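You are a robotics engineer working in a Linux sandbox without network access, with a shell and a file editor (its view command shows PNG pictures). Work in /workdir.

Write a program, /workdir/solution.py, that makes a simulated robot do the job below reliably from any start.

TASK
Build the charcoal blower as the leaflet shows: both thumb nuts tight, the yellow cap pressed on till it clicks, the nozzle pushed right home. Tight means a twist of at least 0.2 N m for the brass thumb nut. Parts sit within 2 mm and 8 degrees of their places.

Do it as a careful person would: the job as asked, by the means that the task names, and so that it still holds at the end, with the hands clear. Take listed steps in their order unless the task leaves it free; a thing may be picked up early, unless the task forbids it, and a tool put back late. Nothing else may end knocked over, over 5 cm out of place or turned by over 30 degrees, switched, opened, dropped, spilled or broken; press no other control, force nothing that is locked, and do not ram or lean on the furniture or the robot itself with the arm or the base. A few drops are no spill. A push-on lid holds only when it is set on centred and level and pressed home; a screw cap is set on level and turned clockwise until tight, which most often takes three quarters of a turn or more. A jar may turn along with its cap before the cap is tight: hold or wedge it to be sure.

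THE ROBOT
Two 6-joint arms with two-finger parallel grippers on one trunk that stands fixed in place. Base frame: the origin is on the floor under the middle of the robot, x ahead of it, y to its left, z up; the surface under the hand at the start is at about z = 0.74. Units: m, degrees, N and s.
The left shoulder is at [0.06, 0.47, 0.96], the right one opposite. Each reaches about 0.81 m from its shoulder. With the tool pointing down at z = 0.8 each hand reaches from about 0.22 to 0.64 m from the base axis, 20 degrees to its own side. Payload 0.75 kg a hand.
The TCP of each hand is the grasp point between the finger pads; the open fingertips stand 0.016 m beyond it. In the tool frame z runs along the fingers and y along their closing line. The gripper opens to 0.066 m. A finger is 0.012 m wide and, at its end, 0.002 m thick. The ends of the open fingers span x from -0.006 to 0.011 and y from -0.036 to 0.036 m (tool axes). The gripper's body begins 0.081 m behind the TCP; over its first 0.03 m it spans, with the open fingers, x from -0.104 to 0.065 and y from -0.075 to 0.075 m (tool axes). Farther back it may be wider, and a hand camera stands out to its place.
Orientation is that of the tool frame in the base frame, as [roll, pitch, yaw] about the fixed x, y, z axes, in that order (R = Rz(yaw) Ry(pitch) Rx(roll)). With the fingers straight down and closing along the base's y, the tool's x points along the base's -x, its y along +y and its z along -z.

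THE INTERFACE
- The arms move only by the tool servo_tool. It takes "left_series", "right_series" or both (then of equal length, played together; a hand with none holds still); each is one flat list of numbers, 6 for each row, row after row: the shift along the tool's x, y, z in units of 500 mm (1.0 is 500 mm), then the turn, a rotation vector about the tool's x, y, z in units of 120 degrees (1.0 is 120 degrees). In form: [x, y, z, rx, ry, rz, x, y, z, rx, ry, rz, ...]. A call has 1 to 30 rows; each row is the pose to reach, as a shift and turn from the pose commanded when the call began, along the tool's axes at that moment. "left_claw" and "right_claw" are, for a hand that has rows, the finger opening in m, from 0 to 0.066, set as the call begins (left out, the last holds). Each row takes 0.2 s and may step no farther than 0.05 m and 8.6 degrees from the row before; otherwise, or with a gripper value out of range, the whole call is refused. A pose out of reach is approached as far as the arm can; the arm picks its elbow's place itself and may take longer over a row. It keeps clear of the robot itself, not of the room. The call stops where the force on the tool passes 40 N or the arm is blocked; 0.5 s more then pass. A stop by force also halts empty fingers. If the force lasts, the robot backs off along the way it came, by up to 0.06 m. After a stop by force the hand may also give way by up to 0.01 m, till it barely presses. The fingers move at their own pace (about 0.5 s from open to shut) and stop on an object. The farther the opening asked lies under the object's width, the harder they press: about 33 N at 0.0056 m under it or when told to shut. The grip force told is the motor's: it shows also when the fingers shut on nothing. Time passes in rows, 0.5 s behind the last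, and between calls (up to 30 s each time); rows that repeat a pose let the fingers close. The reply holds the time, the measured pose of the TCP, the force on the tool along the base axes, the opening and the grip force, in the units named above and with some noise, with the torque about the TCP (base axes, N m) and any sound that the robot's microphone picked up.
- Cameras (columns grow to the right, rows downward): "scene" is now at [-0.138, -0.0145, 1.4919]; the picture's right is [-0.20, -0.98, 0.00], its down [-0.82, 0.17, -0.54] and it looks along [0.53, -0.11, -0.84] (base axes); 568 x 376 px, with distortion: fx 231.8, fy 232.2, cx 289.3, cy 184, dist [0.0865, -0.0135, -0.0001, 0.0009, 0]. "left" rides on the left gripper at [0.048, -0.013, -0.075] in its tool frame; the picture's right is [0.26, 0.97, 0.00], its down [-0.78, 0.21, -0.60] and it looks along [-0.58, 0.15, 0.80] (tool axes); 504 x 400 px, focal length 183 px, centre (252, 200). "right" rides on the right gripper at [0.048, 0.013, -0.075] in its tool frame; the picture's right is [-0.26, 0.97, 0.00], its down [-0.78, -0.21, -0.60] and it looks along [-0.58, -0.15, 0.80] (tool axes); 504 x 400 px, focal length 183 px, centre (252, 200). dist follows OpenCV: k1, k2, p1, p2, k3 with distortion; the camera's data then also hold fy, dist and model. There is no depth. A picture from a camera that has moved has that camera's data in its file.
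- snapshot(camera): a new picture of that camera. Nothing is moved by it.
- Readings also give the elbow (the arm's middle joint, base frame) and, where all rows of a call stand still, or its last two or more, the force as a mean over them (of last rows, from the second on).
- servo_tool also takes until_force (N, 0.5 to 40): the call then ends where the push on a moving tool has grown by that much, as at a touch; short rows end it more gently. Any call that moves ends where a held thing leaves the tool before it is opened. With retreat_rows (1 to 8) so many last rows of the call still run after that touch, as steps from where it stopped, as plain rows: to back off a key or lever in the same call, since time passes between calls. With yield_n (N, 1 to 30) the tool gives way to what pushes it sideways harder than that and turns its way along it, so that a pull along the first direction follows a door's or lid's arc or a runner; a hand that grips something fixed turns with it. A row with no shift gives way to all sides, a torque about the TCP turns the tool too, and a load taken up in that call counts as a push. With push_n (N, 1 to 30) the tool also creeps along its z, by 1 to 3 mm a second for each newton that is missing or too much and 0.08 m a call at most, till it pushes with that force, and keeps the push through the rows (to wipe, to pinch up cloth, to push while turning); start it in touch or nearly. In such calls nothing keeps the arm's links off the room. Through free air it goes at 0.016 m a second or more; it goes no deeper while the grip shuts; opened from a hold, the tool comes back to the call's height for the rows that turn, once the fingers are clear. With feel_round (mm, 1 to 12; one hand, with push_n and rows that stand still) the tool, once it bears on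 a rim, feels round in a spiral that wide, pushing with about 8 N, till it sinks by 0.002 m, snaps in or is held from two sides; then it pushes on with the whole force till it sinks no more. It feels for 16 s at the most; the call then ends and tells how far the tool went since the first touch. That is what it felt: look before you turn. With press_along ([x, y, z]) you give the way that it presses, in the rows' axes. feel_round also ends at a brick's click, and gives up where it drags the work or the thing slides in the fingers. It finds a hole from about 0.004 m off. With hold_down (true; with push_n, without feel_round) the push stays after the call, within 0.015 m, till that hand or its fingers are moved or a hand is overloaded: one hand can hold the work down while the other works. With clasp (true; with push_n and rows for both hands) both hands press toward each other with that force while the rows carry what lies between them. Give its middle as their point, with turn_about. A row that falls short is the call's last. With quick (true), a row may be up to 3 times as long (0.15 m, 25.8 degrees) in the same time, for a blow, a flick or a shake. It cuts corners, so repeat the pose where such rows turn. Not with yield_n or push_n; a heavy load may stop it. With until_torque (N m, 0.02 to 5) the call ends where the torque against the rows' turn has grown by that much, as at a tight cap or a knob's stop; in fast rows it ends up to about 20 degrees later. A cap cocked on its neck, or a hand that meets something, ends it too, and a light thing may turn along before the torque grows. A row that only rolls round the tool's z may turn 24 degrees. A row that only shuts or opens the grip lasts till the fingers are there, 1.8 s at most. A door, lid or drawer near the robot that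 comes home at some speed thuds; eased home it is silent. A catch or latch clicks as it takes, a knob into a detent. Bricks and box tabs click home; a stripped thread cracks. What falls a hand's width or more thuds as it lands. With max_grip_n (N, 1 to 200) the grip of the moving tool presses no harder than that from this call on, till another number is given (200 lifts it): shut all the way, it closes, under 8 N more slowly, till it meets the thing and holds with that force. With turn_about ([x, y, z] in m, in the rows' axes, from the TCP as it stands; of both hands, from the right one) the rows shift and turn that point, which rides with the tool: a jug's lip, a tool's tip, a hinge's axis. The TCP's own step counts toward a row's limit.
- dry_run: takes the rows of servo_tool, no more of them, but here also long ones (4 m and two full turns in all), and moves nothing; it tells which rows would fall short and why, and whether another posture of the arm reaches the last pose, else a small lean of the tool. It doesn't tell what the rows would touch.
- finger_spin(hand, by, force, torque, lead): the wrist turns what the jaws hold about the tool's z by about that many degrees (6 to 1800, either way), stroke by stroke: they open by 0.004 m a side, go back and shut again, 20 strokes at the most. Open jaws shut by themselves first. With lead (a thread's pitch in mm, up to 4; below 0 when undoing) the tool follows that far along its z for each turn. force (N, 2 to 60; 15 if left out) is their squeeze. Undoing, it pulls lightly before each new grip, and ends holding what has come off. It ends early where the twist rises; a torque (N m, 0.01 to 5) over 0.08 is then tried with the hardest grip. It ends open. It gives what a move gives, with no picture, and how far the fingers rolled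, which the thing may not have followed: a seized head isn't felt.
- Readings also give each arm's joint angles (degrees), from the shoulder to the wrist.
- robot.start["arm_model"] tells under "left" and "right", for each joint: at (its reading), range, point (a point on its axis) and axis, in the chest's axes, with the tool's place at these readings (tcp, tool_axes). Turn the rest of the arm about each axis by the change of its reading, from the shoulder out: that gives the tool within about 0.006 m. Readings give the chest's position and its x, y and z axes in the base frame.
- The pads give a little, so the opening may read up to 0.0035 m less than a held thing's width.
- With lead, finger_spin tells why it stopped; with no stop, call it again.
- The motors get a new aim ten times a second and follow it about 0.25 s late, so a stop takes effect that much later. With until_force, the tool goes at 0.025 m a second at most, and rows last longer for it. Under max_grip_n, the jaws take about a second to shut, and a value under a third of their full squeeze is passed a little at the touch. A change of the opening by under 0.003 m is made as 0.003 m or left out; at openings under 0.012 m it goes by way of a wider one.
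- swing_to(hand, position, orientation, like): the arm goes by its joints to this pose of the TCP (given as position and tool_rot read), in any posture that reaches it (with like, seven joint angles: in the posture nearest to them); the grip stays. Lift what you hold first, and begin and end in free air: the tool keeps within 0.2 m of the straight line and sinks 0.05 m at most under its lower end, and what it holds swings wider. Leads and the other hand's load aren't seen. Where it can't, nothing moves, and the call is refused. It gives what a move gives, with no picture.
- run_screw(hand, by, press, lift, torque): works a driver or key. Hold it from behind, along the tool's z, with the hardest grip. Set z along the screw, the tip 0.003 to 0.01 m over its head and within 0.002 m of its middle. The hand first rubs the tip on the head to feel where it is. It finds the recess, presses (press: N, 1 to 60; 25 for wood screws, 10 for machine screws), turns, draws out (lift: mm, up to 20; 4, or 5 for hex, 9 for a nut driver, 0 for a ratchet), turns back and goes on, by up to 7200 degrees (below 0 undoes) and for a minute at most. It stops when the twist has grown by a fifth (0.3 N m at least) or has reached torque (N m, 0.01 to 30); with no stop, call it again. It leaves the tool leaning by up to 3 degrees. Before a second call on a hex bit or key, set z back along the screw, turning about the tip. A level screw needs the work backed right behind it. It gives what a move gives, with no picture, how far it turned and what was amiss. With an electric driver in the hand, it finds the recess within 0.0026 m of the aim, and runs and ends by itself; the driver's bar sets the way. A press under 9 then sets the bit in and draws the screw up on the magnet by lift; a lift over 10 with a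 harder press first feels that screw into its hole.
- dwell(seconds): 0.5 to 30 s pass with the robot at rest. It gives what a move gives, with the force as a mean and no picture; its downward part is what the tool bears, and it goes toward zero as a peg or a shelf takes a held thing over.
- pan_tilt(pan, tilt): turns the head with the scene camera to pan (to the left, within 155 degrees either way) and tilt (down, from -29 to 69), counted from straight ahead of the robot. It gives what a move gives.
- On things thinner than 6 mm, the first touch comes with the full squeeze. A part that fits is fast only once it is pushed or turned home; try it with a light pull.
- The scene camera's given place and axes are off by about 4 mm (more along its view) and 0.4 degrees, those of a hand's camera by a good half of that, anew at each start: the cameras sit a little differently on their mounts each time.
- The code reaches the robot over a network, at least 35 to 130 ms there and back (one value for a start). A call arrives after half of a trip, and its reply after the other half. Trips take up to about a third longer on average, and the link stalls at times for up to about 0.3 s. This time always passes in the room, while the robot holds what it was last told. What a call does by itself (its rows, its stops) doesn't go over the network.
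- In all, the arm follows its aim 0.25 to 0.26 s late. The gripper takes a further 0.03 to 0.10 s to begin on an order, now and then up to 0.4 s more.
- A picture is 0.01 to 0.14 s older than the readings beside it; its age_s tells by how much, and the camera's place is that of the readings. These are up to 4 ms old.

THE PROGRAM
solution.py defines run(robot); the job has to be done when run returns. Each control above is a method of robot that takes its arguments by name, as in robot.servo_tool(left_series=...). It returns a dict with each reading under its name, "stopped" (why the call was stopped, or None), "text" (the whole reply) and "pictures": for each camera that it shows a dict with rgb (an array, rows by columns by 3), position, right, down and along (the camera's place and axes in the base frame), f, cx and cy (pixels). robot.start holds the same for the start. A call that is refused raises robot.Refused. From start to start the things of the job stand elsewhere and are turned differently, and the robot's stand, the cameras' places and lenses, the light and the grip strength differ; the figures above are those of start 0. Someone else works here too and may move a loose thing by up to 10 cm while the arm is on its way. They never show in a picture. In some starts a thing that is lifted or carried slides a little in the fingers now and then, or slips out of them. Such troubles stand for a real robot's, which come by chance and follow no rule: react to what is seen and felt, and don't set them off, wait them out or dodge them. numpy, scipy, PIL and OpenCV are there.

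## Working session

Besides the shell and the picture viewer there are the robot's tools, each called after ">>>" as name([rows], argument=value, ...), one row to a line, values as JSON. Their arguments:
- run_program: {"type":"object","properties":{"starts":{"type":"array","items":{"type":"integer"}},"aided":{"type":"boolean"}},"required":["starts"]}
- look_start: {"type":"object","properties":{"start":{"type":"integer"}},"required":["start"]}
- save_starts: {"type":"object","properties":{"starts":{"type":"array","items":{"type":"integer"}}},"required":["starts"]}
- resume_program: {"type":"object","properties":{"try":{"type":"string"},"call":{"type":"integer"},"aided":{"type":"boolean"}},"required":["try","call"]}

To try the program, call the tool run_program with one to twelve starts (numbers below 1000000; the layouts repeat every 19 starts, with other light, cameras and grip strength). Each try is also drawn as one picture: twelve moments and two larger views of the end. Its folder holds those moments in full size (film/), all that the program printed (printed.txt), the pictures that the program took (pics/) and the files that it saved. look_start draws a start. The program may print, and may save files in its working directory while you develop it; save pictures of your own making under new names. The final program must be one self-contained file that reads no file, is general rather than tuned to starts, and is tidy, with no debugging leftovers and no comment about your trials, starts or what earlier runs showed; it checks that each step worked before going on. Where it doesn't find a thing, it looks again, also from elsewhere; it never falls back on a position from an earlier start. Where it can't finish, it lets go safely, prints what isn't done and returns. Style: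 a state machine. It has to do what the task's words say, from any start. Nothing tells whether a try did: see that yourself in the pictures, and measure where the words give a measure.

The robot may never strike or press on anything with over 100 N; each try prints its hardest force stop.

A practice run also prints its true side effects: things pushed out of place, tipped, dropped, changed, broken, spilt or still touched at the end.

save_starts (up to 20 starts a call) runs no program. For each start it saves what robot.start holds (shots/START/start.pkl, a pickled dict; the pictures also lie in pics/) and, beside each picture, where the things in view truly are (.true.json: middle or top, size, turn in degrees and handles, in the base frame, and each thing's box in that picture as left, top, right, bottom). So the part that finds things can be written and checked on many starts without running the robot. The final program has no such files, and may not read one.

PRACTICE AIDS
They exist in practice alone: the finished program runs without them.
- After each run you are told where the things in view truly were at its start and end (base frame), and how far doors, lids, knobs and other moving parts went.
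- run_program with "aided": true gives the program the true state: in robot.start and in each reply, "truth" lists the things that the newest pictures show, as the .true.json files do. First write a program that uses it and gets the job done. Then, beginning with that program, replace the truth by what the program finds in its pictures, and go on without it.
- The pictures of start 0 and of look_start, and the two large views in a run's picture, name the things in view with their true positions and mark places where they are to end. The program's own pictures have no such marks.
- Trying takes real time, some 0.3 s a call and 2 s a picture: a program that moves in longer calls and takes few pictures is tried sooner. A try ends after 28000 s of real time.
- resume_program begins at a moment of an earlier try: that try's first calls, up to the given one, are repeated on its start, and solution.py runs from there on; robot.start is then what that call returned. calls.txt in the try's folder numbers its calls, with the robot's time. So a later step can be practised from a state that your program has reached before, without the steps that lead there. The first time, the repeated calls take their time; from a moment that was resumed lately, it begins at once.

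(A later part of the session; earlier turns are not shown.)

```bash
cd /workdir; cat src/40_arm.py src/50_sight.py
```

```text
# ---------------------------------------------------------------- the arms

SHOULDERS = {"left": np.array([0.06, 0.47, 0.96]), "right": np.array([0.06, -0.47, 0.96])}
UPPER_ARM, FOREARM, HAND = np.array([0.06, 0.0, 0.3]), 0.3, 0.2
WRIST_TO_TOOL = turn("y", 90)
JOINT_RANGE = np.array([(-170, 170), (-100, 68), (17, 170), (-150, 150), (8, 123), (-170, 170)])
JOINT_STIFFNESS = np.array([43, 265, 227, 10, 37, 10.4])
OPEN = 0.066
PAD, FINGERTIPS = np.array([4.0, 0.0, 12.0]) * MM, np.array([4.3, 0.0, 14.6]) * MM


def pose_at(side, q):
    """The tool's pose for waist, shoulder, elbow, forearm roll, wrist pitch and wrist roll."""
    upper = turn("z", q[0]) @ turn("y", q[1])
    fore = upper @ turn("y", q[2] - 90)
    rotation = fore @ turn("x", q[3]) @ turn("y", q[4]) @ turn("x", q[5]) @ WRIST_TO_TOOL
    return pose(SHOULDERS[side] + upper @ UPPER_ARM + FOREARM * fore[:, 0] + HAND * rotation[:, 2], rotation)


def joints_at(side, tool):
    """The joint angles for a pose; one that is too far gives the stretched arm."""
    wrist = tool[:3, 3] - HAND * tool[:3, 2] - SHOULDERS[side]
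    upper, span = norm(UPPER_ARM), min(norm(wrist), norm(UPPER_ARM) + FOREARM)
    crook = math.degrees(math.atan2(UPPER_ARM[0], UPPER_ARM[2]))
    bend, lift = (math.degrees(math.acos(np.clip(c, -1, 1))) for c in (
        (span ** 2 - upper ** 2 - FOREARM ** 2) / (2 * upper * FOREARM),
        (span ** 2 + upper ** 2 - FOREARM ** 2) / (2 * upper * span)))
    waist, elbow = heading(wrist), bend + crook
    shoulder = math.degrees(math.atan2(norm(wrist[:2]), wrist[2])) - lift - crook
    own = (turn("z", waist) @ turn("y", shoulder + elbow - 90)).T @ tool[:3, :3]
    roll, pitch = heading((-own[2, 2], own[1, 2])), math.degrees(math.acos(np.clip(own[0, 2], -1, 1)))
    closing = (turn("x", roll) @ turn("y", pitch)).T @ own[:, 1]
    return np.array([waist, shoulder, elbow, roll, pitch, heading(closing[1:])])


def joint_rates(side, q):
    """The tool's twist for one degree of each joint, as columns."""
    here = pose_at(side, q)
    return np.array([twist_between(here, pose_at(side, q + 0.01 * step)) for step in np.eye(6)]).T * 100


def pointing_down(bearing, lean=0.0, spin=0.0):
    """Tool axes with the fingers down, leaning out along the bearing, and spun about themselves."""
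    return turn("z", bearing) @ turn("y", 180 - lean) @ turn("z", spin)


class Linkage(Node):
    """The tool's pose by the motors' readings, with the joints' zeros and the shoulder's place unknown."""

    SIGMA = np.array([1.2, 0.7, 0.7, 3.5, 2.5, 3.5, 5 * MM, 5 * MM, 3 * MM])

    def __init__(self, side):
        super().__init__()
        self.side, self.errors, self.q = side, np.zeros(9), np.zeros(6)

    def nudge(self, step):
        self.errors = self.errors + step
        self.local = self.pose_at(self.q)

    def rates(self):
        return np.c_[joint_rates(self.side, self.q + self.errors[:6]), np.r_[self.local[:3, :3].T, np.zeros((3, 3))]]

    def pose_at(self, q):
        return shifted(pose_at(self.side, q + self.errors[:6]), self.errors[6:])

    def joints_at(self, tool):
        return joints_at(self.side, shifted(tool, -self.errors[6:])) - self.errors[:6]


def within_reach(q, margin=0.0):
    return bool(((q > JOINT_RANGE[:, 0] + margin) & (q < JOINT_RANGE[:, 1] - margin)).all())


def sweep(side, first, last, share):
    """The pose part of the way from first to last, on an arc round the shoulder."""
    ends = []
    for tool in (first, last):
        offset = tool[:3, 3] - SHOULDERS[side]
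        axes = pointing_down(heading(offset)).T @ tool[:3, :3]
        axis = np.cross(UP, axes[:, 2])
        lean = axis / max(norm(axis), 1e-12) * math.asin(min(1.0, norm(axis)))
        ends.append(np.r_[heading(offset), norm(offset[:2]), offset[2], yaw_of(rotation_of(-lean) @ axes), lean])
    bearing, radius, height, spin, *lean = ends[0] + share * (ends[1] - ends[0])
    return pose(SHOULDERS[side] + (*polar(radius, bearing), height),
                pointing_down(bearing) @ rotation_of(lean) @ turn("z", spin))


class Arm:
    """One arm. It learns how far each joint trails its command, and where the tool truly is."""

    UNMODELLED = spread(1.2, 0.3)
    ROW_UNITS = np.repeat([0.5, math.radians(120)], 3)

    def __init__(self, rig, side, belief):
        self.rig, self.side, self.belief = rig, side, belief
        self.shoulder, self.held = SHOULDERS[side], None
        self.sag = np.array([0.0, 1.1, 0.35, 0.0, 0.15, 0.0])
        self.slack = np.array([0.27, 0.6, 0.3, 0.08, 0.05, 0.15])
        self.linkage = belief.reset(Linkage(side), Linkage.SIGMA)
        self.tool = belief.reset(Node(parent=self.linkage), self.UNMODELLED)
        self.take(rig.robot.start)
        self.command = pose_at(side, self.q)
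        picture = rig.robot.start["pictures"][side]
        axes = Rotation.from_matrix(np.array([picture[k] for k in ("right", "down", "along")]).T).as_matrix()
        mount = inverse(self.command) @ pose(picture["position"], axes)
        self.camera = belief.reset(Node(mount, self.tool), spread(2.2, 0.2))

    @property
    def q(self):
        return self.linkage.q

    @property
    def pose(self):
        return self.tool.world

    def take(self, reply):
        """Note a reply's readings. What was seen of the tool's true pose fades as the arm moves."""
        self.gap, self.force = reply[self.side + "_finger_gap"], np.array(reply[self.side + "_ft_force"])
        self.twist = reply[self.side + "_moment"][2]
        axes = Rotation.from_euler("xyz", reply[self.side + "_tool_rot"], degrees=True).as_matrix()
        q = joints_at(self.side, pose(reply[self.side + "_position"], axes))
        keep = math.exp(-norm(q - self.q) / 80)
        self.linkage.q, self.linkage.local = q, self.linkage.pose_at(q)
        self.tool.local = moved_by(np.eye(4), keep * twist_between(np.eye(4), self.tool.local))
        self.belief.loosen(self.tool, self.UNMODELLED * math.sqrt(1 - keep ** 2), keep)

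    def joints_for(self, target):
        return self.linkage.joints_at(target @ inverse(self.tool.local))

    def aim(self, q, way=0.0):
        """The command that brings the joints to q when they come this way (signs)."""
        return pose_at(self.side, q - self.sag + self.slack * way)

    def learn(self, way):
        surprise = np.clip(joints_at(self.side, self.command) - self.q - (self.slack * way - self.sag), -1, 1)
        self.sag -= 0.55 * surprise * np.abs(way)
        self.slack = np.clip(self.slack + 0.15 * surprise * way, 0.02, 1.0)

    def swing(self, command):
        """Go to a command given outright, which also tells anew what the arm is commanded to."""
        angles = Rotation.from_matrix(command[:3, :3]).as_euler("xyz", degrees=True)
        self.rig.call("swing_to", hand=self.side, position=command[:3, 3].tolist(), orientation=angles.tolist())
        self.command = command

    def play(self, commands, claw=None, **options):
        """Play these commands, one for each row; tells whether they ended at a torque that was asked for."""
        self.rig.moved = self
        if claw is not None:
            options[self.side + "_claw"] = float(np.clip(claw, 0, OPEN))
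        for first in range(0, len(commands), 30):
            batch = commands[first:first + 30]
            rows = np.array([twist_between(self.command, command) for command in batch]) / self.ROW_UNITS
            reply = self.rig.call("servo_tool", **{self.side + "_series": rows.ravel().tolist()}, **options)
            self.command = pose_at(self.side, self.q) if reply["stopped"] else batch[-1]
            if self.held and self.gap < self.held.least:
                raise Setback(f"the {self.held.part.name} has slipped in the fingers")
            if reply["stopped"] and "until_torque" in options:
                return True
            if reply["stopped"]:
                raise Setback(f"the {self.side} arm was {reply['stopped']}")
        return False

    def go(self, *targets, pace=0.04, **options):
        """Move through the targets, by at most pace in a row."""
        here, q, way, commands = self.pose, self.q, np.zeros(6), [self.command]
        for target in targets:
            step = twist_between(here, target)
            count = math.ceil(max(norm(step[:3]) / pace, norm(step[3:]) / (3 * pace), 1))
            for k in range(1, count + 1):
                following = self.joints_for(sweep(self.side, here, target, k / count))
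                way, q = np.clip(way + (following - q) / 0.25, -1, 1), following
                commands += short_steps(commands[-1], self.aim(q, way))
            here = target
        self.play(commands[1:] + commands[-1:], **options)
        self.learn(way)

    def settle(self, target, point=np.zeros(3), within=0.5 * MM, tries=10):
        """Bring a point of the tool to its place at the target, last by the joints that stick least."""
        readiness = np.array([0.3, 0.25, 0.12, 1.0, 1.0, 1.0])
        into = carry_twist(pose(-point)) / spread(np.array([0.2, 0.2, 0.5]), np.array([0.6, 0.6, 0.3]))[:, None]
        for _ in range(tries):
            miss = into @ twist_between(self.pose, target)
            if norm(miss[:3]) * 0.2 * MM < within and norm(miss[3:]) < 2:
                return True
            rates = into @ joint_rates(self.side, self.q)
            ease = readiness * max(1.0, 0.2 * norm(miss[:3]), 0.6 * norm(miss[3:])) ** 2
            step = np.linalg.solve(rates.T @ rates + np.diag(ease ** -2 / 4), rates.T @ miss)
            way = np.clip(step / 0.06, -1, 1)
            command = self.aim(self.q + step * min(1.0, 3 / norm(step)), way)
            self.play(short_steps(self.command, command) + [command])
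            self.learn(way)
        return False

    def lean_on(self, target, most=0.03):
        """Add to the command what the loaded joints still lack of the target."""
        step = self.joints_for(target) - self.q
        step *= min(1.0, most / norm((joint_rates(self.side, self.q) @ step)[:3]))
        command = pose_at(self.side, joints_at(self.side, self.command) + step)
        self.play(short_steps(self.command, command, 0.008) + [command])

    def push(self, target, point, force):
        """Aim for the target, and as far beyond it as the soft joints need to give this force at a point."""
        speeds = (carry_twist(pose(-point)) @ joint_rates(self.side, self.q))[:3]
        twists = (self.pose[:3, :3].T @ force) @ speeds * math.degrees(1)
        give = np.degrees(twists / JOINT_STIFFNESS)
        command = self.aim(self.joints_for(target) + give, np.clip(give / self.slack, -1, 1))
        self.play(short_steps(self.command, command, 0.012) + [command] * 2)

    @contextlib.contextmanager
    def in_touch(self):
        """Keep what a load does to the joints apart from their own sag, and end with the arm relaxed."""
        free = self.sag.copy(), self.slack.copy()
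        try:
            yield
        finally:
            self.sag, self.slack = free
            self.play(short_steps(self.command, self.aim(self.q), 0.015))

    def roll(self, degrees, pace=22.0, **options):
        """Turn the wrist alone, clockwise as seen from behind the hand."""
        count = math.ceil(max(abs(degrees) / pace, 1))
        return self.play([self.command @ level(0, 0, 0, degrees * k / count) for k in range(1, count + 1)], **options)

    def grip(self, opening):
        self.play([self.command] * 3, claw=opening)


def short_steps(first, last, pace=0.048):
    """Poses up to last, in steps that a row may take."""
    step = twist_between(first, last)
    count = math.ceil(max(norm(step[:3]) / pace, norm(step[3:]) / 0.145, 1))
    return [moved_by(first, step * k / count) for k in range(1, count + 1)]


class Rig:
    """The robot's controls, with both arms kept up to date."""

    def __init__(self, robot, belief):
        self.robot, self.heard = robot, ""
        self.arms = [Arm(self, side, belief) for side in SHOULDERS]
        self.moved = self.arms[0]

    def call(self, control, **arguments):
        try:
            reply = getattr(self.robot, control)(**arguments)
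        except self.robot.Refused as refusal:
            raise Setback(f"{control} was refused: {refusal}") from None
        self.heard += str(reply.get("heard", ""))
        for arm in self.arms:
            if arm.side + "_position" in reply:
                arm.take(reply)
        return reply

    def other(self, arm):
        return self.arms[1 - self.arms.index(arm)]

# ---------------------------------------------------------------- seeing the parts

TABLE = 0.74
TABLE_EDGES = ((0.225, 0.80), (-0.56, 0.62))
NUDGE = spread(np.array([8, 8, 0]), np.array([0, 0, 7]))
SLIDE = spread(np.array([3, 0, 4]), np.array([0, 6, 0]))
PLAY = spread(np.array([0, 0, 3]), np.array([0, 0, 10]))


class Part(Node):
    def __init__(self, name, make_shape, tints, period):
        super().__init__()
        self.name, self.shape, self.period = name, make_shape(), period
        self.tints = [list(TINTS).index(t) for t in tints]
        corners = self.shape.corners
        self.middle = (corners.min(0) + corners.max(0)) / 2
        self.radius = float(np.linalg.norm(corners[:, :2] - self.middle[:2], axis=1).max())
        self.surface = self.shape.surface()
        self.known, self.match, self.searches = False, None, 0

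    @property
    def centre(self):
        return apply(self.world, self.middle)

    @property
    def lying(self):
        return self.known and self.parent is None

    def footprint(self, place=None):
        return apply(self.world if place is None else place, self.shape.corners)[:, :2]

    def area(self, place, focal):
        """How many pixels the part would cover at this pose if nothing hid it."""
        seen = apply(place, self.shape.corners)
        flat = seen[:, :2] / np.maximum(seen[:, 2:], 1e-3)
        low, size = flat.min(0), np.ptp(flat, axis=0)
        rays = np.c_[low + size * (np.mgrid[0:20, 0:20].reshape(2, -1).T + 0.5) / 20, np.ones(400)]
        return 1 + (~unhidden(rays * seen[:, 2].max(), [(self.shape, place, 0.0)])).mean() * size.prod() * focal ** 2


class Sight:
    """Keeps track of the parts, and of the arms' errors, by the hands' pictures."""

    def __init__(self, belief, arms):
        self.belief, self.arms = belief, arms
        self.parts = [belief.reset(Part(*entry), spread(1, 1)) for entry in KIT]
        self.wood, self.looks = {}, {arm: 0 for arm in arms}

    def look(self, arm, picture):
        """Take in a picture: follow the known parts that it shows and seek those that are lost."""
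        view = View(picture)
        view.camera, view.explained = arm.camera, np.zeros(view.rgb.shape[:2], bool)
        view.hands = [(fingers_shape(a.gap), a.tool) for a in self.arms]
        if self.looks[arm] < 3 and arm.gap > OPEN - 0.5 * MM:
            self.find_fingers(view, arm)
        self.looks[arm] += 1
        self.read_colours(view, arm)
        for part in self.parts:
            part.match = self.follow(view, part) if part.known else None
        self.discover(view)
        return view

    def screens(self, view, part=None):
        into = inverse(view.camera.world)
        screens = [(shape, into @ node.world, 1.2 * MM) for shape, node in view.hands]
        if part is None:
            return screens
        here = part.centre - view.camera.world[:3, 3]
        for other in self.parts:
            there = other.centre - view.camera.world[:3, 3]
            apart = norm(np.cross(here, there)) / norm(here)
            if other.known and other is not part and apart < 1.5 * (part.radius + other.radius) + 20 * MM:
                screens.append((other.shape, into @ other.world, 0.3 * MM))
        return screens

    def find_fingers(self, view, arm):
        """The fingers' edges tell how the camera sits on its mount."""
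        expected = inverse(arm.camera.local)
        doubt = self.belief.doubt(arm.tool, arm.camera) + np.diag(spread(0.4, 0.1) ** 2)
        size = np.sqrt(np.diag(doubt)[:3])
        guesses = [expected @ pose(size * (x, y, z)) for x in (-1, 1) for y in (-1, 1) for z in (-1, 1)]
        shape = fingers_shape(arm.gap)
        best = max((Match(view, shape, [], guess, expected, doubt, (8, 5, 3, 2, 1.5)) for guess in guesses),
                   key=lambda match: match.support)
        if best.support > 0.5:
            self.belief.update(arm.tool, arm.camera, best.step, doubt, best.doubt)

    def read_colours(self, view, arm):
        """Mark where the table may show, and give each pixel the tint that is nearest to it."""
        pixels = np.mgrid[0:view.size[1]:4, 0:view.size[0]:4][::-1].reshape(2, -1).T
        spots = self.on_table(view, pixels)
        free = unhidden(view.rays(pixels), [(s, p, 2.5 * MM) for s, p, _ in self.screens(view)])
        for axis, (low, high) in enumerate(TABLE_EDGES):
            free &= (spots[:, axis] > low) & (spots[:, axis] < high)
        coarse = free.reshape(-1, math.ceil(view.size[0] / 4)).astype(np.uint8)
        view.table = cv2.resize(coarse, tuple(view.size), interpolation=cv2.INTER_NEAREST) > 0
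        colours = view.colours[view.table][:, :2]
        woody = colours[(np.abs(colours - self.wood.get(arm, (0.16, -0.32))) < (0.13, 0.18)).all(1)]
        if len(woody) > 8000 or arm not in self.wood:
            self.wood[arm] = np.median(woody, 0) if len(woody) else np.array([0.16, -0.32])
        own = (view.colours[..., :2] - self.wood[arm]).astype(np.float32)
        view.tints = np.argmin([(own[..., 0] - a) ** 2 + 0.4 * (own[..., 1] - b) ** 2 for a, b in TINTS.values()], 0)
        light = np.median(view.colours[view.table][:, 2]) if view.table.any() else math.inf
        view.bare = view.table & (view.tints == 0) & (view.colours[..., 2] > light - 0.6)

    @staticmethod
    def on_table(view, pixels, height=0.0):
        camera = view.camera.world
        rays = view.rays(pixels) @ camera[:3, :3].T
        return camera[:3, 3] + rays * (TABLE + height - camera[2, 3]) / np.minimum(rays[..., 2:], -1e-6)

    def fit(self, view, part):
        """The part's best match within what is doubted of its pose, or None if too little of it shows."""
        expected = inverse(view.camera.world) @ part.world
        middle = apply(expected, part.middle)
        if middle[2] < 0.03 or norm(middle) > 0.6:
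            return None
        scale, screens = view.focal / middle[2], self.screens(view, part)
        size, outline = part.radius * scale, Outline(view, part.shape, expected, screens)
        if outline.extent < max(25.0, 1.5 * size):
            return None
        depth = expected[:3, :3].T @ middle * 0.25 / size
        doubt = self.belief.doubt(part, view.camera)
        doubt += np.diag(np.r_[np.ones(3) * 0.2 / scale, np.array([0.4, 0.4, 0.15]) / size] ** 2)
        doubt[:3, :3] += np.outer(depth, depth)
        reaches = (4, 3, 2, 1.5) if size > 25 else (2.5, 2, 1.5)
        best = max((Match(view, part.shape, screens, guess, expected, doubt, reaches)
                    for guess in [expected] + outline.likely_poses(doubt)),
                   key=lambda match: match.support - 0.003 * match.surprise ** 2)
        best.mask = silhouette(view, part.shape, best.place, screens)
        core = cv2.erode(best.mask, np.ones((3, 3))) > 0
        best.colour = np.isin(view.tints[core], part.tints).sum() / (core.sum() + 1)
        best.share = best.mask.sum() / part.area(best.place, view.focal)
        best.good = best.support > max(0.3, 0.6 - 0.4 * best.colour) and best.surprise < 6
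        return best

    def accept(self, view, part, match):
        self.belief.update(part, view.camera, match.step, match.prior, match.doubt)
        view.explained |= cv2.dilate(match.mask, np.ones((7, 7))) > 0
        return match

    def follow(self, view, part):
        """Correct a known part's pose. One that fits badly may have been nudged, have slid, or be gone."""
        match, held = self.fit(view, part), any(part.parent is arm.tool for arm in self.arms)
        if match and (held or (match.support < 0.6 or not match.good) and match.share > 0.4):
            before = self.belief.cov.copy()
            if held:
                self.belief.loosen(part, SLIDE, axes=inverse(part.local) @ pose(PAD))
            else:
                self.belief.loosen(part, NUDGE if part.lying else PLAY)
            moved = self.fit(view, part)
            if moved.good and moved.support > (max(0.45, match.support + 0.12) if match.good else 0.45):
                match = moved
            else:
                self.belief.cov = before
        if match and match.good:
            return self.accept(view, part, match)
        if match and part.lying and match.share > 0.7 and match.support < 0.35:
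            part.known = view.bare[match.mask > 0].mean() < 0.6
        return None

    def discover(self, view):
        """Give each patch of colour that no part explains to the lost part that fits it best."""
        for tint in {part.tints[0] for part in self.parts if not part.known}:
            patches = ((view.tints == tint) & view.table & ~view.explained).astype(np.uint8)
            patches = cv2.morphologyEx(patches, cv2.MORPH_OPEN, np.ones((3, 3)))
            count, labels, stats, centres = cv2.connectedComponentsWithStats(patches)
            for k in sorted(range(1, count), key=lambda k: -stats[k, cv2.CC_STAT_AREA]):
                lost = [p for p in self.parts if not p.known and p.tints[0] == tint]
                last = {part: part.local for part in lost}
                trials = [(self.try_patch(view, part, labels == k, centres[k]), part) for part in lost]
                trials = [(match, part) for match, part in trials if match]
                if trials:
                    match, found = max(trials, key=lambda trial: trial[0].merit)
                    found.known, found.match, found.searches = True, self.accept(view, found, match), 0
                    del last[found]
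                for part, local in last.items():
                    part.local = local

    def try_patch(self, view, part, patch, centre):
        """Lay the part on the patch; the match if it explains the patch well."""
        into = inverse(view.camera.world)
        spot = self.on_table(view, centre, part.middle[2] / 2)
        guess = into @ level(*(spot - part.middle)[:2], TABLE)
        scale = view.focal / apply(guess, part.middle)[2]
        if not 0.2 < patch.sum() / part.area(guess, view.focal) < 2.0 or part.radius * scale < 4.5:
            return None
        reach = round(3 + 0.35 * part.radius * scale)
        guesses = first_guesses(view, part, self.screens(view), guess, part.period / 2, reach) or [guess]
        found = view.camera.world @ guesses[0]
        part.local = level(*self.on_table(view, view.project(guesses[0][:3, 3]))[:2], TABLE, yaw_of(found))
        self.belief.reset(part, spread(np.array([15, 15, 0.2]), np.array([0.2, 0.2, 4.0])))
        match = self.fit(view, part)
        if not match or match.share < 0.75:
            return None
        around = [cv2.dilate(match.mask, np.ones((n, n))) > 0 for n in (5, 9)]
        covered = (patch & around[0]).sum() / patch.sum()
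        apart = (view.tints[around[1] & ~around[0]] == 0).mean()
        match.merit = match.colour * covered * (0.5 + match.support)
        if match.colour < 0.75 or covered < 0.9 or apart < 0.5 or match.support < 0.3:
            return None
        return match


def first_guesses(view, part, screens, expected, swing, reach):
    """Poses turned by up to swing degrees and shifted by up to reach pixels, the likeliest first."""
    scale = view.focal / apply(expected, part.middle)[2]
    step = 3.0 if part.period < 360 else 5.0
    turns = np.arange(-(swing // step), swing // step + 1) * step
    if len(turns) == 1 and reach < 2:
        return []
    blur = float(np.clip(round(part.radius * scale / 40), 1, 3))
    scored = []
    for degrees in turns:
        guess = expected @ pose(part.middle, turn("z", degrees)) @ pose(-part.middle)
        score, shift = Outline(view, part.shape, guess, screens).best_shift(blur, reach)
        scored.append((score, shifted(guess, np.append(shift / scale, 0))))
    scores = [score for score, _ in scored]
    peaks = [entry for k, entry in enumerate(scored) if entry[0] >= max(scores[max(k - 1, 0):k + 2])]
    return [guess for _, guess in sorted(peaks, key=lambda entry: -entry[0])]
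```

```bash
cd /workdir; cat src/60_plan.py src/70_hands.py
```

```text
# ---------------------------------------------------------------- choosing grips and places

APPROACH = 0.07
LEANS = (0, 12, 22, 30, 38, 45)
ANY_WAY = range(0, 360, 15)


def either_way(*facings):
    return [facing + half for facing in facings for half in (0, 180)]


class Handle(NamedTuple):
    """Where a part is gripped, in mm: the spot between the pads, its width, and the ways the hand may face.
    A rough one serves only to move the part on the table."""
    spot: tuple
    width: float
    facings: list
    play: float = 14
    rough: bool = False


HANDLES = {
    "case": [Handle((*polar(57.5, a), 27), 5, either_way(a + 90), 16)
             for a in (35, 55, 75, 95, 115, 168, 178, 188, 262, 275)]
    + [Handle((82.2, y, 22), 7.3, either_way(90), 14, True) for y in (-38, 38)],
    "bush": [Handle((0, 0, 5.3), 16, ANY_WAY)],
    "fan": [Handle((0, 0, 34), 22.8, ANY_WAY)],
    "plate": [Handle((*TALL_AXLE, 8.5), 14, ANY_WAY), Handle((*SHORT_AXLE, 11), 7.9, ANY_WAY, 18, True)],
    "nut": [Handle((0, 0, 8.5), 25.4, ANY_WAY)],
    "cream gear": [Handle((0, 0, 14), 22.8, ANY_WAY)],
    "red gear": [Handle((0, 0, 14), 16.2, either_way(0, 90)),
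                 Handle((0, 0, 14), 16.2, either_way(-25, 25, 65, 115), 22, True)],
    "crank": [Handle((0, 0, 4.8), 31.8, either_way(-20, 0, 20)), Handle((55.2, 0, 20), 18, ANY_WAY, 14, True)],
    "cap": [Handle((0, 0, 7), 22.2, ANY_WAY)],
    "nozzle": [Handle((38, 0, 17), 35, either_way(0), 18)]
    + [Handle((x, 0, 29), 35, either_way(-38, -20, 20, 38), 31, True) for x in (18, 40)],
}


class Grip:
    """One way for an arm to hold a part; tool is the tool's pose in the part's frame."""

    def __init__(self, arm, part, handle, facing, lean):
        self.arm, self.part, self.facing, self.lean = arm, part, facing, lean
        self.spot, self.width = np.array(handle.spot) * MM, handle.width * MM
        self.opening, self.rough = min(OPEN, self.width + handle.play * MM), handle.rough
        self.least, self.round = max(self.width - 5 * MM, self.width / 2), handle.facings is ANY_WAY
        self.tool = pose(self.spot, pointing_down(facing, lean)) @ pose(-PAD)

    def askew(self, place):
        """By how much the hand faces away from straight out from its shoulder."""
        return wrap(yaw_of(place) + self.facing - heading(apply(place, self.spot) - self.arm.shoulder))

    def turned(self, place, degrees):
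        """The part's pose, turned about the gripped spot."""
        return place @ pose(self.spot, turn("z", degrees)) @ pose(-self.spot)


def first(entry):
    return entry[0]


def at_height(tool, height):
    return shifted(tool, (height - tool[2, 3]) * UP)


def backed_off(tool, distance):
    return tool @ pose((0, 0, -distance))


DIRECTIONS = np.array([polar(1, a) for a in range(0, 360, 10)]).T


def gap_between(first, second):
    """The gap between the convex outlines of two sets of points on the table."""
    return float(((second @ DIRECTIONS).min(0) - (first @ DIRECTIONS).max(0)).max())


class Planner:
    PARKING = [(x, y) for x in np.arange(0.27, 0.56, 0.02) for y in np.arange(-0.44, 0.40, 0.02)]

    def __init__(self, arms, parts):
        self.arms, self.parts = arms, parts
        self.span = -0.2, 0.2

    def obstacles(self, left_out=None):
        """Points on all parts that stand in the room, but for one and what is mounted on it."""
        moving = [arm.tool for arm in self.arms] + [left_out]
        return np.vstack([np.zeros((0, 3))] + [apply(part.world, part.surface) for part in self.parts
                                               if part.known and not any(link in moving for link in part.chain())])

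    @staticmethod
    def clearance(tool, opening, points):
        local = apply(inverse(tool), points)
        return hand_shape(round(opening, 3)).distance(local[(np.abs(local[:, :2]) < 0.14).all(1)])

    def cost(self, grip, place, points):
        """How awkward the grip is with its part at this place; infinite if it can't be had."""
        tool = place @ grip.tool
        q = grip.arm.joints_for(tool)
        if not within_reach(q, np.array([5, 1.5, 8, 8, 5, 8])) or abs(grip.askew(place)) > 140:
            return math.inf
        if not within_reach(grip.arm.joints_for(backed_off(tool, APPROACH)), 1):
            return math.inf
        own = self.clearance(tool, grip.opening, apply(place, grip.part.surface))
        room = min(self.clearance(backed_off(tool, d), grip.opening, points) for d in (0, APPROACH / 2, APPROACH))
        if own < 0 or room < 1 * MM:
            return math.inf
        strain = (q[3] / 60) ** 2 + (q[5] / 90) ** 2 + max(0, 45 - q[2]) / 6 + max(0, q[1] - 60) / 3
        strain += max(0, abs(grip.askew(place)) - 100) / 10
        return grip.lean / 15 + 2 * grip.rough + strain + max(0, 12 - room / MM) / 2

    def grips(self, part, places, leans, rough=True):
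        """The grips that can hold the part at one of the places, as (cost, grip, place), the best first."""
        points, rated = self.obstacles(part), []
        if part.name == "case":
            points = np.vstack([points] + [apply(places[0] @ inverse(part.world) @ other.world, other.surface)
                                           for other in self.parts if part in other.chain()[1:]])
        for grip in (Grip(arm, part, handle, facing, lean) for arm in self.arms for handle in HANDLES[part.name]
                     for facing in handle.facings for lean in leans if rough or not handle.rough):
            cost, place = min(((self.cost(grip, place, points), place) for place in places), key=first)
            if cost < math.inf:
                rated.append((cost, grip, place))
        return sorted(rated, key=first)

    def best_of(self, rated, place, points):
        """Of these grips, the one that also serves best at another place, with the summed cost."""
        best = math.inf, None, None
        for cost, grip, goal in rated:
            if cost < best[0]:
                best = min(best, (cost + self.cost(grip, place, points), grip, goal), key=first)
        return best

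    def drawing(self, part, goal):
        """The best grip to slide the part to the goal: one on the side that leads; or None."""
        way = heading(goal[:3, 3] - part.world[:3, 3]) - yaw_of(part.world)
        rated = [(cost + abs(wrap(heading(grip.spot) - way)) / 10, grip, place)
                 for cost, grip, place in self.grips(part, [part.world], LEANS)]
        return self.best_of(rated, goal, self.obstacles(part))[1]

    def parking(self, part, keep_free, onward=None):
        """A grip and a free place for the part, where one of the onward grips can take it; or None."""
        points = self.obstacles(part)
        others = [other.footprint() for other in self.parts if other.lying and other is not part]
        across = np.vstack(others + [part.footprint()])[:, 1]
        self.span = min(self.span[0], across.min()), max(self.span[1], across.max())
        takers = {grip.arm for _, grip, _ in onward} if onward else self.arms
        firsts = {arm: (0, arm.held) for arm in self.arms if arm.held}
        for cost, grip, _ in [] if firsts else self.grips(part, [part.world], LEANS):
            firsts.setdefault((grip.arm, grip.lean), (cost, grip))
        offers = []
        for cost, grip in firsts.values():
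            start = apply(part.world, grip.spot)[:2]
            for spot in self.PARKING:
                reach = min(norm(spot - arm.shoulder[:2]) for arm in takers)
                if 0.3 < reach < 0.535:
                    worth = cost + 8 * norm(spot - start) + 25 * max(0, reach - 0.49)
                    offers += [(worth + abs(askew) / 40, grip, spot, askew) for askew in (0, -40, 40, -80, 80)]
        best = math.inf, None
        for worth, grip, spot, askew in sorted(offers, key=first):
            if worth > best[0] - 0.5:
                break
            yaw = heading(spot - grip.arm.shoulder[:2]) + askew - grip.facing
            place = level(*spot, TABLE, yaw) @ pose((*-grip.spot[:2], 0))
            footprint = part.footprint(place)
            low, high = footprint.min(0), footprint.max(0)
            if low[0] < TABLE_EDGES[0][0] + 0.015 or low[1] < self.span[0] or high[1] > self.span[1]:
                continue
            room = min(gap_between(footprint, other) for other in others + keep_free)
            total = worth + self.cost(grip, place, points) + max(0, 0.04 - room) * 100 if room > 0.02 else math.inf
            if total < best[0] and onward:
                total += (self.best_of(onward, place, points)[0] - onward[0][0]) / 2
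            best = min(best, (total, (grip, place)), key=first)
        return best[1]

    def passing_height(self, arm, start, end):
        """The lowest height at which the hand, with what it holds, passes from over start to over end."""
        points, shape = self.obstacles(), None
        height = max(start[2, 3], end[2, 3])
        if arm.held:
            shape = Shape().hull(apply(arm.held.part.local, arm.held.part.shape.corners) / MM)
        while height < TABLE + 0.2:
            ends = [at_height(tool, height) for tool in (start, end)]
            count = 2 + round(norm(ends[1][:3, 3] - ends[0][:3, 3]) / 0.02 + norm(twist_between(*ends)[3:]) / 0.3)
            path = [sweep(arm.side, *ends, k / count) for k in range(1, count)]
            if all(self.clearance(tool, arm.gap, points) > 0.015
                   and not (shape and shape.distance(apply(inverse(tool), points)) < 0.015) for tool in path):
                break
            height += 0.015
        return height

# ---------------------------------------------------------------- handling the parts

class Hands:
    """Looking, taking, carrying and putting down."""

    def __init__(self, robot):
        self.belief = Belief()
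        self.rig = Rig(robot, self.belief)
        self.sight = Sight(self.belief, self.rig.arms)
        self.parts = self.sight.parts
        self.planner = Planner(self.rig.arms, self.parts)

    def look(self, arm):
        self.sight.look(arm, self.rig.call("snapshot", camera=arm.side)["pictures"][arm.side])

    @staticmethod
    def over_table(arm, inward, reach, height, lean=0.0):
        bearing = -math.copysign(inward, arm.shoulder[1])
        return pose((*(arm.shoulder[:2] + polar(reach, bearing)), TABLE + height), pointing_down(bearing, lean))

    def home(self, arm):
        return self.over_table(arm, 0, 0.28, 0.22)

    def rest(self, arm):
        if norm(arm.pose[:3, 3] - self.home(arm)[:3, 3]) > 0.05:
            self.travel(arm, self.home(arm), claw=OPEN, alone=False)
            arm.swing(arm.aim(arm.q))

    def travel(self, arm, target, claw=None, alone=True):
        """Rise, pass over the parts, and come down to the target."""
        if alone:
            self.rest(self.rig.other(arm))
        here = arm.pose
        height = self.planner.passing_height(arm, here, target)
        arm.go(at_height(here, height), at_height(target, height), target, pace=0.025 if arm.held else 0.045, claw=claw)

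    def reach(self, grip):
        """Bring the open fingers round the part, looking again on the way down."""
        arm, part = grip.arm, grip.part
        planned = part.world

        def target():
            yaw = yaw_of(part.world) - yaw_of(planned)
            return grip.turned(part.world, (0 if grip.round else wrap(yaw, part.period)) - yaw) @ grip.tool

        self.travel(arm, backed_off(target(), APPROACH), claw=OPEN)
        self.belief.loosen(part, spread(np.array([2, 2, 0]), np.array([0, 0, 3])))
        for distance, claw in ((0.03, grip.opening), (0.0, None)):
            self.look(arm)
            if not part.match:
                part.known = not part.lying and part.known
                raise Setback(f"the {part.name} doesn't show where it was")
            if norm(part.world[:3, 3] - planned[:3, 3]) > 0.02:
                raise Setback(f"the {part.name} lies elsewhere")
            arm.go(backed_off(target(), distance + 3 * MM), pace=0.012, claw=claw)
            arm.settle(backed_off(target(), distance), PAD, within=1.0 * MM)

    def take(self, grip):
        arm, part = grip.arm, grip.part
        self.reach(grip)
        arm.grip(0.0)
        if not grip.least < arm.gap < max(grip.width + 3 * MM, grip.rough * grip.opening):
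            raise Setback(f"the fingers missed the {part.name}")
        arm.held = grip
        self.belief.attach(part, arm.tool)
        part.local = shifted(part.local, (0, -apply(part.local, grip.spot)[1], 0))
        self.belief.loosen(part, spread(np.array([1.0, 1.0, 0.4]), np.array([1.0, 1.0, 12 if grip.rough else 3])))

    def lift(self, grip):
        self.take(grip)
        grip.arm.go(shifted(grip.arm.pose, 0.015 * UP), pace=0.008)

    @staticmethod
    def tool_for(arm, place):
        """The tool's pose that brings the held part to this place."""
        return place @ inverse(arm.held.part.local)

    def let_go(self, arm):
        """Open the fingers, leave the part on the table under them, and look where it stands."""
        grip, part, arm.held = arm.held, arm.held.part, None
        self.belief.attach(part, None)
        part.local = level(*part.world[:2, 3], TABLE, yaw_of(part.world))
        self.belief.reset(part, spread(np.array([5, 5, 0.2]), np.array([0.2, 0.2, 5])))
        arm.grip(grip.opening)
        arm.go(backed_off(arm.pose, 0.05), pace=0.015)
        self.look(arm)

    def put_down(self, grip, place):
        arm = grip.arm
        self.travel(arm, shifted(place @ grip.tool, 0.02 * UP))
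        self.look(arm)
        place = grip.turned(place, yaw_of(grip.part.world) - yaw_of(place))
        arm.go(self.tool_for(arm, shifted(place, 4 * MM * UP)), pace=0.012)
        arm.go(self.tool_for(arm, shifted(place, -1.5 * MM * UP)), pace=0.003)
        self.let_go(arm)

    def move(self, grip, place):
        self.lift(grip)
        self.put_down(grip, place)

    def draw(self, grip, place):
        """Slide a part over the table."""
        arm = grip.arm
        self.take(grip)
        start, end = arm.pose, at_height(place @ grip.tool, arm.pose[2, 3])
        with arm.in_touch():
            arm.go(*(moved_by(start, twist_between(start, end) * k / 8) for k in range(1, 9)), pace=0.015)
            for _ in range(4):
                if norm(twist_between(arm.pose, end)[:3]) > 4 * MM:
                    arm.lean_on(end)
        self.let_go(arm)
```

```bash
cd /workdir; cat src/80_job.py
```

```text
# ---------------------------------------------------------------- the job

WORK_PLACE = level(0.31, -0.01, TABLE)
SHAKEN = spread(np.array([1, 1, 0]), np.array([0, 0, 1]))
HOVER, PECK, SEATED = 4 * MM, 8 * MM, 2 * MM
STROKE, ROLL_PAD = 250, np.array([1.5, 0.0, 12.0]) * MM
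TOUR = ((10, 0.24, 10), (55, 0.28, 10), (55, 0.42, 15), (30, 0.42, 15), (5, 0.40, 15), (10, 0.52, 25), (35, 0.53, 25))


class Step(NamedTuple):
    """A part goes on its base, to a seat (mm and degrees). Coming along its way, it meets its pin so far (rise)
    before the seat. Some parts are then made fast, by the state named."""
    part: str
    base: str
    seat: tuple
    rise: float
    fasten: str = ""
    way: tuple = (0, 0, 1)
    leans: tuple = (0,)

    def place(self, distance=0.0):
        return level(*np.array(self.seat[:3]) * MM + distance * np.array(self.way), self.seat[3])


STEPS = (Step("bush", "case", (0, 0, 4.8, 0), 54.7 * MM),
         Step("fan", "case", (0, 0, 14.8, -90), 44.7 * MM),
         Step("plate", "case", (0, 0, 39.8, 0), 16.1 * MM),
         Step("nut", "case", (*STUDS[0], 43.2, 0), 12.7 * MM, "screw"),
         Step("nut", "case", (*STUDS[1], 43.2, 0), 12.7 * MM, "screw"),
         Step("cream gear", "plate", (*SHORT_AXLE, 6, -90), 21.7 * MM),
         Step("red gear", "plate", (*TALL_AXLE, 18.1, -90), 31.5 * MM),
         Step("crank", "red gear", (0, 0, 8.7, 0), 12.1 * MM),
         Step("cap", "plate", (*TALL_AXLE, 39.8, 0), 9.8 * MM, "press"),
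         Step("nozzle", "case", (-40, -84.8, 2, -90), 25.3 * MM, "push_home", (0, -1, 0), (12, 22, 30)))


class Job(Hands):
    """The state machine: each state is a method that gives the next state's name."""

    PATIENCE = 80

    def __init__(self, robot):
        super().__init__(robot)
        self.case, self.state = self.named("case")[0], "begin"
        self.done, self.effort, self.misses = 0, 0, 0
        self.grip, self.seat, self.fast = None, None, False

    def run(self):
        while self.state:
            self.advance()

    def advance(self):
        self.effort += 1
        try:
            self.state = getattr(self, self.state if self.effort <= self.PATIENCE else "finish")()
        except Setback as setback:
            print(f"Setback: {setback}.")
            self.state = "recover"

    # What the step at hand is about

    def named(self, name):
        return [part for part in self.parts if part.name == name]

    @property
    def step(self):
        return STEPS[self.done]

    @property
    def base(self):
        return self.named(self.step.base)[0]

    def wanted(self):
        """The part for this step. Of the nuts, the left one goes first, to the left stud."""
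        return max((part for part in self.named(self.step.part) if part.lying), key=lambda p: p.centre[1], default=None)

    def missing(self):
        """The lost parts that are worth a search now."""
        needed = ["case"] + [self.step.part] * (not self.wanted())
        return [part for part in self.parts if not part.known and (part.name in needed or not part.searches)]

    def work_zone(self):
        """The outlines that have to stay free for the case and the nozzle."""
        places, nozzle = (self.case.world, WORK_PLACE), self.named("nozzle")[0]
        final = places[0] if self.case_in_place() else WORK_PLACE
        return [np.vstack([self.case.footprint(place) for place in (places[0], final)]),
                np.vstack([nozzle.footprint(final @ STEPS[-1].place(distance)) for distance in (0, 0.05)])]

    def case_in_place(self):
        miss = twist_between(WORK_PLACE, self.case.world)
        return norm(miss[:2]) < 0.025 and abs(miss[5]) < math.radians(15)

    def in_the_way(self):
        spared, zone = (self.case, self.wanted() if self.case_in_place() else None), self.work_zone()
        return [part for part in self.parts if part.lying and part not in spared
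                and min(gap_between(outline, part.footprint()) for outline in zone) < 0.015]

    def goal(self, distance):
        """The tool's pose with the held part so far from its seat. A level way is entered from above."""
        step, arm = self.step, self.grip.arm
        lift = max(0.0, distance - step.rise - HOVER) * (1 - step.way[2])
        place = self.base.world @ shifted(self.seat, distance * np.array(step.way) + lift * UP)
        tool = self.tool_for(arm, place)
        if not self.grip.part.period:
            tool = self.tool_for(arm, place @ level(0, 0, 0, yaw_of(place @ self.grip.tool) - yaw_of(tool)))
        return tool

    def offset(self):
        """How far the part is from its seat: along its way, and off it."""
        offset = (inverse(self.base.world) @ self.grip.part.world)[:3, 3] - self.seat[:3, 3]
        return float(offset @ self.step.way), norm(np.cross(offset, self.step.way))

    def leave(self, distance):
        """Let go of the held part, which now rests on its base so far from its seat."""
        step, part, arm = self.step, self.grip.part, self.grip.arm
        self.belief.attach(part, self.base)
        turned = wrap(yaw_of(part.local) - step.seat[3], part.period or 360)
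        part.local = step.place(distance) @ level(0, 0, 0, turned)
        self.belief.reset(part, spread(0.3 + np.array(step.way) ** 2, np.array([1.0, 1.0, 4])))
        self.belief.loosen(self.case, SHAKEN)
        arm.held, self.fast = None, not step.fasten
        arm.grip(self.grip.opening)

    def park(self, part, onward=None):
        """Move the part to a free place; if it can't be got at, move one of its neighbours instead."""
        plan = self.planner.parking(part, self.work_zone(), onward)
        return self.move(*plan) if plan else self.make_room(part)

    def make_room(self, part):
        around = (part.footprint()[:, None] + 0.05 * DIRECTIONS.T).reshape(-1, 2)
        gaps = [(gap_between(around, other.footprint()), other) for other in self.parts
                if other.lying and other not in (part, self.case)]
        for gap, other in sorted(gaps, key=first):
            if gap < 0.02 and (plan := self.planner.parking(other, self.work_zone() + [around])):
                return self.move(*plan)
        self.effort += self.PATIENCE // 4
        part.known = part is self.case
        raise Setback(f"the {part.name} can't be got at")

    # States: finding the parts and making room

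    def begin(self):
        for arm in self.rig.arms:
            self.sight.look(arm, self.rig.robot.start["pictures"][arm.side])
        for arm in self.rig.arms:
            arm.swing(arm.aim(arm.joints_for(self.home(arm))))
        return "search"

    def take_stock(self):
        if self.done == len(STEPS):
            return "finish"
        if self.grip and self.grip.part.parent is self.base:
            return "check"
        if self.missing():
            return "search"
        if self.in_the_way():
            return "clear_way"
        return "fetch" if self.case_in_place() else "draw_case"

    def search(self):
        """Look over the table, first where the missing parts were, and each time from other places."""
        missing = self.missing()
        rounds = max((part.searches for part in missing), default=0)
        if rounds >= 4:
            return "finish"
        aside, height = ((0, 0.16), (12, 0.135), (-6, 0.19), (6, 0.135))[rounds]
        last = missing[0].centre if missing else np.zeros(3)
        for arm in sorted(self.rig.arms, key=lambda arm: norm(arm.shoulder - last)):
            views = [self.over_table(arm, inward + aside, reach, height, lean) for inward, reach, lean in TOUR]
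            for view in sorted(views, key=lambda view: norm(apply(view, (0, 0, height)) - last)):
                if self.done + self.effort > 2 and not self.missing():
                    return "take_stock"
                self.travel(arm, view, claw=OPEN)
                self.look(arm)
        for part in self.missing():
            part.searches += 1
        return "take_stock"

    def clear_way(self):
        self.park(min(self.in_the_way(), key=lambda part: part.centre[0]))
        return "take_stock"

    def draw_case(self):
        """Slide the case to where both hands can work on it from straight above."""
        grip = self.planner.drawing(self.case, WORK_PLACE)
        if grip:
            self.draw(grip, WORK_PLACE)
        else:
            self.make_room(self.case)
        return "take_stock"

    # States: mounting a part

    def fetch(self):
        part, step = self.wanted(), self.step
        seats = [self.base.world @ step.place() @ level(0, 0, 0, yaw) for yaw in range(0, 360, part.period or 15)]
        onward = self.planner.grips(part, seats, step.leans, rough=False)
        if not onward:
            return "draw_case"
        _, grip, place = self.planner.best_of(onward, part.world, self.planner.obstacles(part))
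        if not grip:
            self.park(part, onward)
            return "take_stock"
        self.grip, self.seat, self.misses = grip, inverse(self.base.world) @ place, 0
        self.lift(grip)
        return "line_up"

    def line_up(self):
        """Hold the part just before its pin, by what the camera sees of both."""
        arm, part, rise = self.grip.arm, self.grip.part, self.step.rise
        self.travel(arm, self.goal(rise + 0.025))
        self.belief.loosen(part, spread(0.5, 1.0))
        self.look(arm)
        if not part.match:
            raise Setback(f"the {part.name} doesn't show in the fingers")
        arm.go(self.goal(rise + 2 * HOVER), pace=0.008)
        for looks in range(5):
            self.look(arm)
            if looks > 1 and self.offset()[1] < 0.6 * MM:
                break
            arm.settle(self.goal(rise + HOVER), part.local[:3, 3])
        return "enter"

    def enter(self):
        """Move the part onto its pin; if it lands on the pin's end instead, line it up anew."""
        arm, step = self.grip.arm, self.step
        self.rig.heard = ""
        arm.go(self.goal(step.rise - PECK), pace=0.002)
        self.look(arm)
        if self.offset()[0] > step.rise - 3 * MM:
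            arm.go(self.goal(step.rise + HOVER), pace=0.004)
            self.belief.loosen(self.case, SHAKEN)
            self.misses += 1
            if self.misses > 2:
                raise Setback(f"the {step.part} doesn't go on")
            return "line_up"
        if step.fasten in ("screw", "press"):
            self.leave(self.offset()[0])
            return "check"
        return "slide_on"

    def slide_on(self):
        """Move the part on to its seat, a little at a time. Where it sticks, ease it and turn it to and fro."""
        arm, part, seat = self.grip.arm, self.grip.part, self.seat
        twists = [0.0] + [degrees * 12 * MM / part.radius for degrees in (8, -8, 16, -16)]
        while twists:
            distance = self.offset()[0]
            arm.go(self.goal(max(distance - PECK, -SEATED)), pace=0.003)
            if distance < PECK - SEATED or self.offset()[0] > distance - 3 * MM:
                self.look(arm)
                if self.offset()[0] < 0.75 * SEATED:
                    self.leave(0.0)
                    return "check"
                if self.offset()[0] > distance - 3 * MM:
                    self.seat = seat @ level(0, 0, 0, twists.pop(0))
                    arm.go(self.goal(self.offset()[0] + 1.5 * MM), pace=0.003)
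        raise Setback(f"the {part.name} sticks before its seat")

    def check(self):
        """Look at the part on its base, from up to three sides, before making it fast or going on."""
        arm, part, step = self.grip.arm, self.grip.part, self.step
        arm.go(backed_off(arm.pose, 0.05), pace=0.015)
        self.look(arm)
        for aside in (-25, 25):
            if not (part.match and any(other.match for other in self.parts if other.parent and other is not part
                                       or other is self.case)):
                axes = pointing_down(heading(part.centre - arm.shoulder) + aside)
                self.travel(arm, pose(part.centre + 0.075 * UP, axes) @ pose((0.015, 0, 0)), claw=OPEN)
                self.look(arm)
        distance, off = self.offset()
        if not part.match or off > 1.5 * SEATED or distance > (step.rise if step.fasten else SEATED):
            self.belief.attach(part, None)
            part.known = bool(part.match)
            raise Setback(f"the {part.name} isn't in its place")
        if not self.fast or distance > SEATED:
            return step.fasten
        self.done, self.effort, self.grip = self.done + 1, 0, None
        return "take_stock"

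    # States: making a part fast

    def regrip_nut(self):
        """Wind the open hand back, centre it on the nut, and shut it."""
        arm, nut = self.grip.arm, self.grip.part

        def target():
            return pose(apply(nut.world, (0, 0, 7.5 * MM)), pointing_down(yaw_of(arm.pose) + 180)) @ pose(-ROLL_PAD)

        arm.grip(self.grip.opening)
        if norm(target()[:3, 3] - arm.pose[:3, 3]) > 0.01:
            arm.go(shifted(target(), 0.025 * UP), shifted(target(), 2 * MM * UP), pace=0.012)
        arm.swing(arm.aim(arm.q))
        arm.roll(-STROKE / 2 - arm.q[5])
        self.belief.loosen(nut, spread(np.array([0, 0, 0.6]), 0))
        self.belief.loosen(self.case, SHAKEN)
        self.look(arm)
        arm.settle(target(), ROLL_PAD, within=1.0 * MM)
        arm.grip(0.0)
        if not self.grip.least < arm.gap < self.grip.width + 3 * MM:
            raise Setback("the fingers missed the nut")

    def screw(self):
        """Run the nut down in strokes, then turn it on by little steps till the twist has grown enough."""
        arm, running = self.grip.arm, []
        for _ in range(16):
            self.regrip_nut()
            stopped = arm.roll(STROKE, pace=10, until_torque=0.15)
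            if not stopped and not (running and arm.twist > np.median(running) + 0.1):
                running.append(arm.twist)
                continue
            self.regrip_nut()
            twists = []
            while len(twists) < 20 and max(twists, default=0) < 0.35:
                arm.roll(4, pace=2)
                twists.append(arm.twist - np.median(running or [0.1]))
            if max(twists) > 0.2:
                self.fast = True
                arm.grip(self.grip.opening)
                return "check"
        raise Setback("the nut doesn't get tight")

    def clicked(self):
        return "snap" in self.rig.heard or "click" in self.rig.heard

    def press(self):
        """Press on the cap with the shut fingertips, ever harder, till it clicks."""
        arm, cap = self.grip.arm, self.grip.part
        target = pose(apply(cap.world, (0, 0, 15 * MM)), arm.pose[:3, :3]) @ pose(-FINGERTIPS)
        arm.go(shifted(target, 0.02 * UP), claw=0.0, pace=0.012)
        arm.go(shifted(target, HOVER * UP), pace=0.008)
        arm.settle(shifted(target, SEATED * UP), FINGERTIPS, within=1.0 * MM)
        with arm.in_touch():
            for force in range(2, 30, 3):
                arm.push(target, FINGERTIPS, -force * UP)
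                if self.clicked():
                    break
        self.belief.loosen(cap, spread(np.array([0, 0, 1.5]), 0))
        if not self.clicked():
            raise Setback("the cap hasn't clicked")
        self.fast = True
        arm.go(backed_off(arm.pose, 0.01), claw=OPEN, pace=0.008)
        return "check"

    def push_home(self):
        """Take the nozzle as it has settled, and push it up against the case."""
        arm, nozzle = self.grip.arm, self.grip.part
        self.reach(self.grip)
        arm.grip(0.0)
        if not self.grip.least < arm.gap < self.grip.width + 3 * MM:
            raise Setback("the fingers missed the nozzle")
        way = self.case.world[:3, :3] @ self.step.way
        with arm.in_touch():
            arm.go(shifted(arm.pose, -way * (max(self.offset()[0], 0) + HOVER)), pace=0.002)
            arm.grip(self.grip.opening)
        self.belief.loosen(self.case, 2 * SHAKEN)
        self.belief.loosen(nozzle, spread(np.array([1.5, 0, 0]), 0))
        self.fast = True
        return "check"

    # States: when something has gone wrong, and at the end

    def recover(self):
        """Free the hand that moved last. What it still holds is set aside; what it has lost is sought."""
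        arm = self.rig.moved
        grip, mounting = arm.held, arm.held and arm.held is self.grip
        on_pin = mounting and self.offset()[0] < self.step.rise + 2 * HOVER and self.offset()[1] < HOVER
        if not grip:
            arm.grip(arm.gap + 0.012)
            arm.go(at_height(arm.pose, min(arm.pose[2, 3] + 0.05, TABLE + 0.2)), pace=0.015)
            self.look(arm)
        elif arm.gap > grip.least and grip.part is not self.case:
            if on_pin:
                arm.go(self.goal(self.step.rise + 2 * HOVER), pace=0.004)
            plan = self.planner.parking(grip.part, self.work_zone())
            if not plan:
                return "finish"
            self.put_down(*plan)
        elif on_pin:
            self.leave(0.0)
        else:
            self.let_go(arm)
            grip.part.known = bool(grip.part.match)
        return "take_stock"

    def finish(self):
        """Put down what is held, take both hands clear, and tell how far the job has got."""
        for arm in sorted(self.rig.arms, key=lambda arm: arm is not self.rig.moved):
            with contextlib.suppress(Setback):
                if arm.held:
                    self.rig.moved = arm
                    self.recover()
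            with contextlib.suppress(Setback):
                if arm.held:
                    self.let_go(arm)
            with contextlib.suppress(Setback):
                self.rest(arm)
        left = [step.part for step in STEPS[self.done:]]
        print(f"Not done: the {', the '.join(left)}." if left else "The blower is built.")
        return None


def run(robot):
    Job(robot).run()
```

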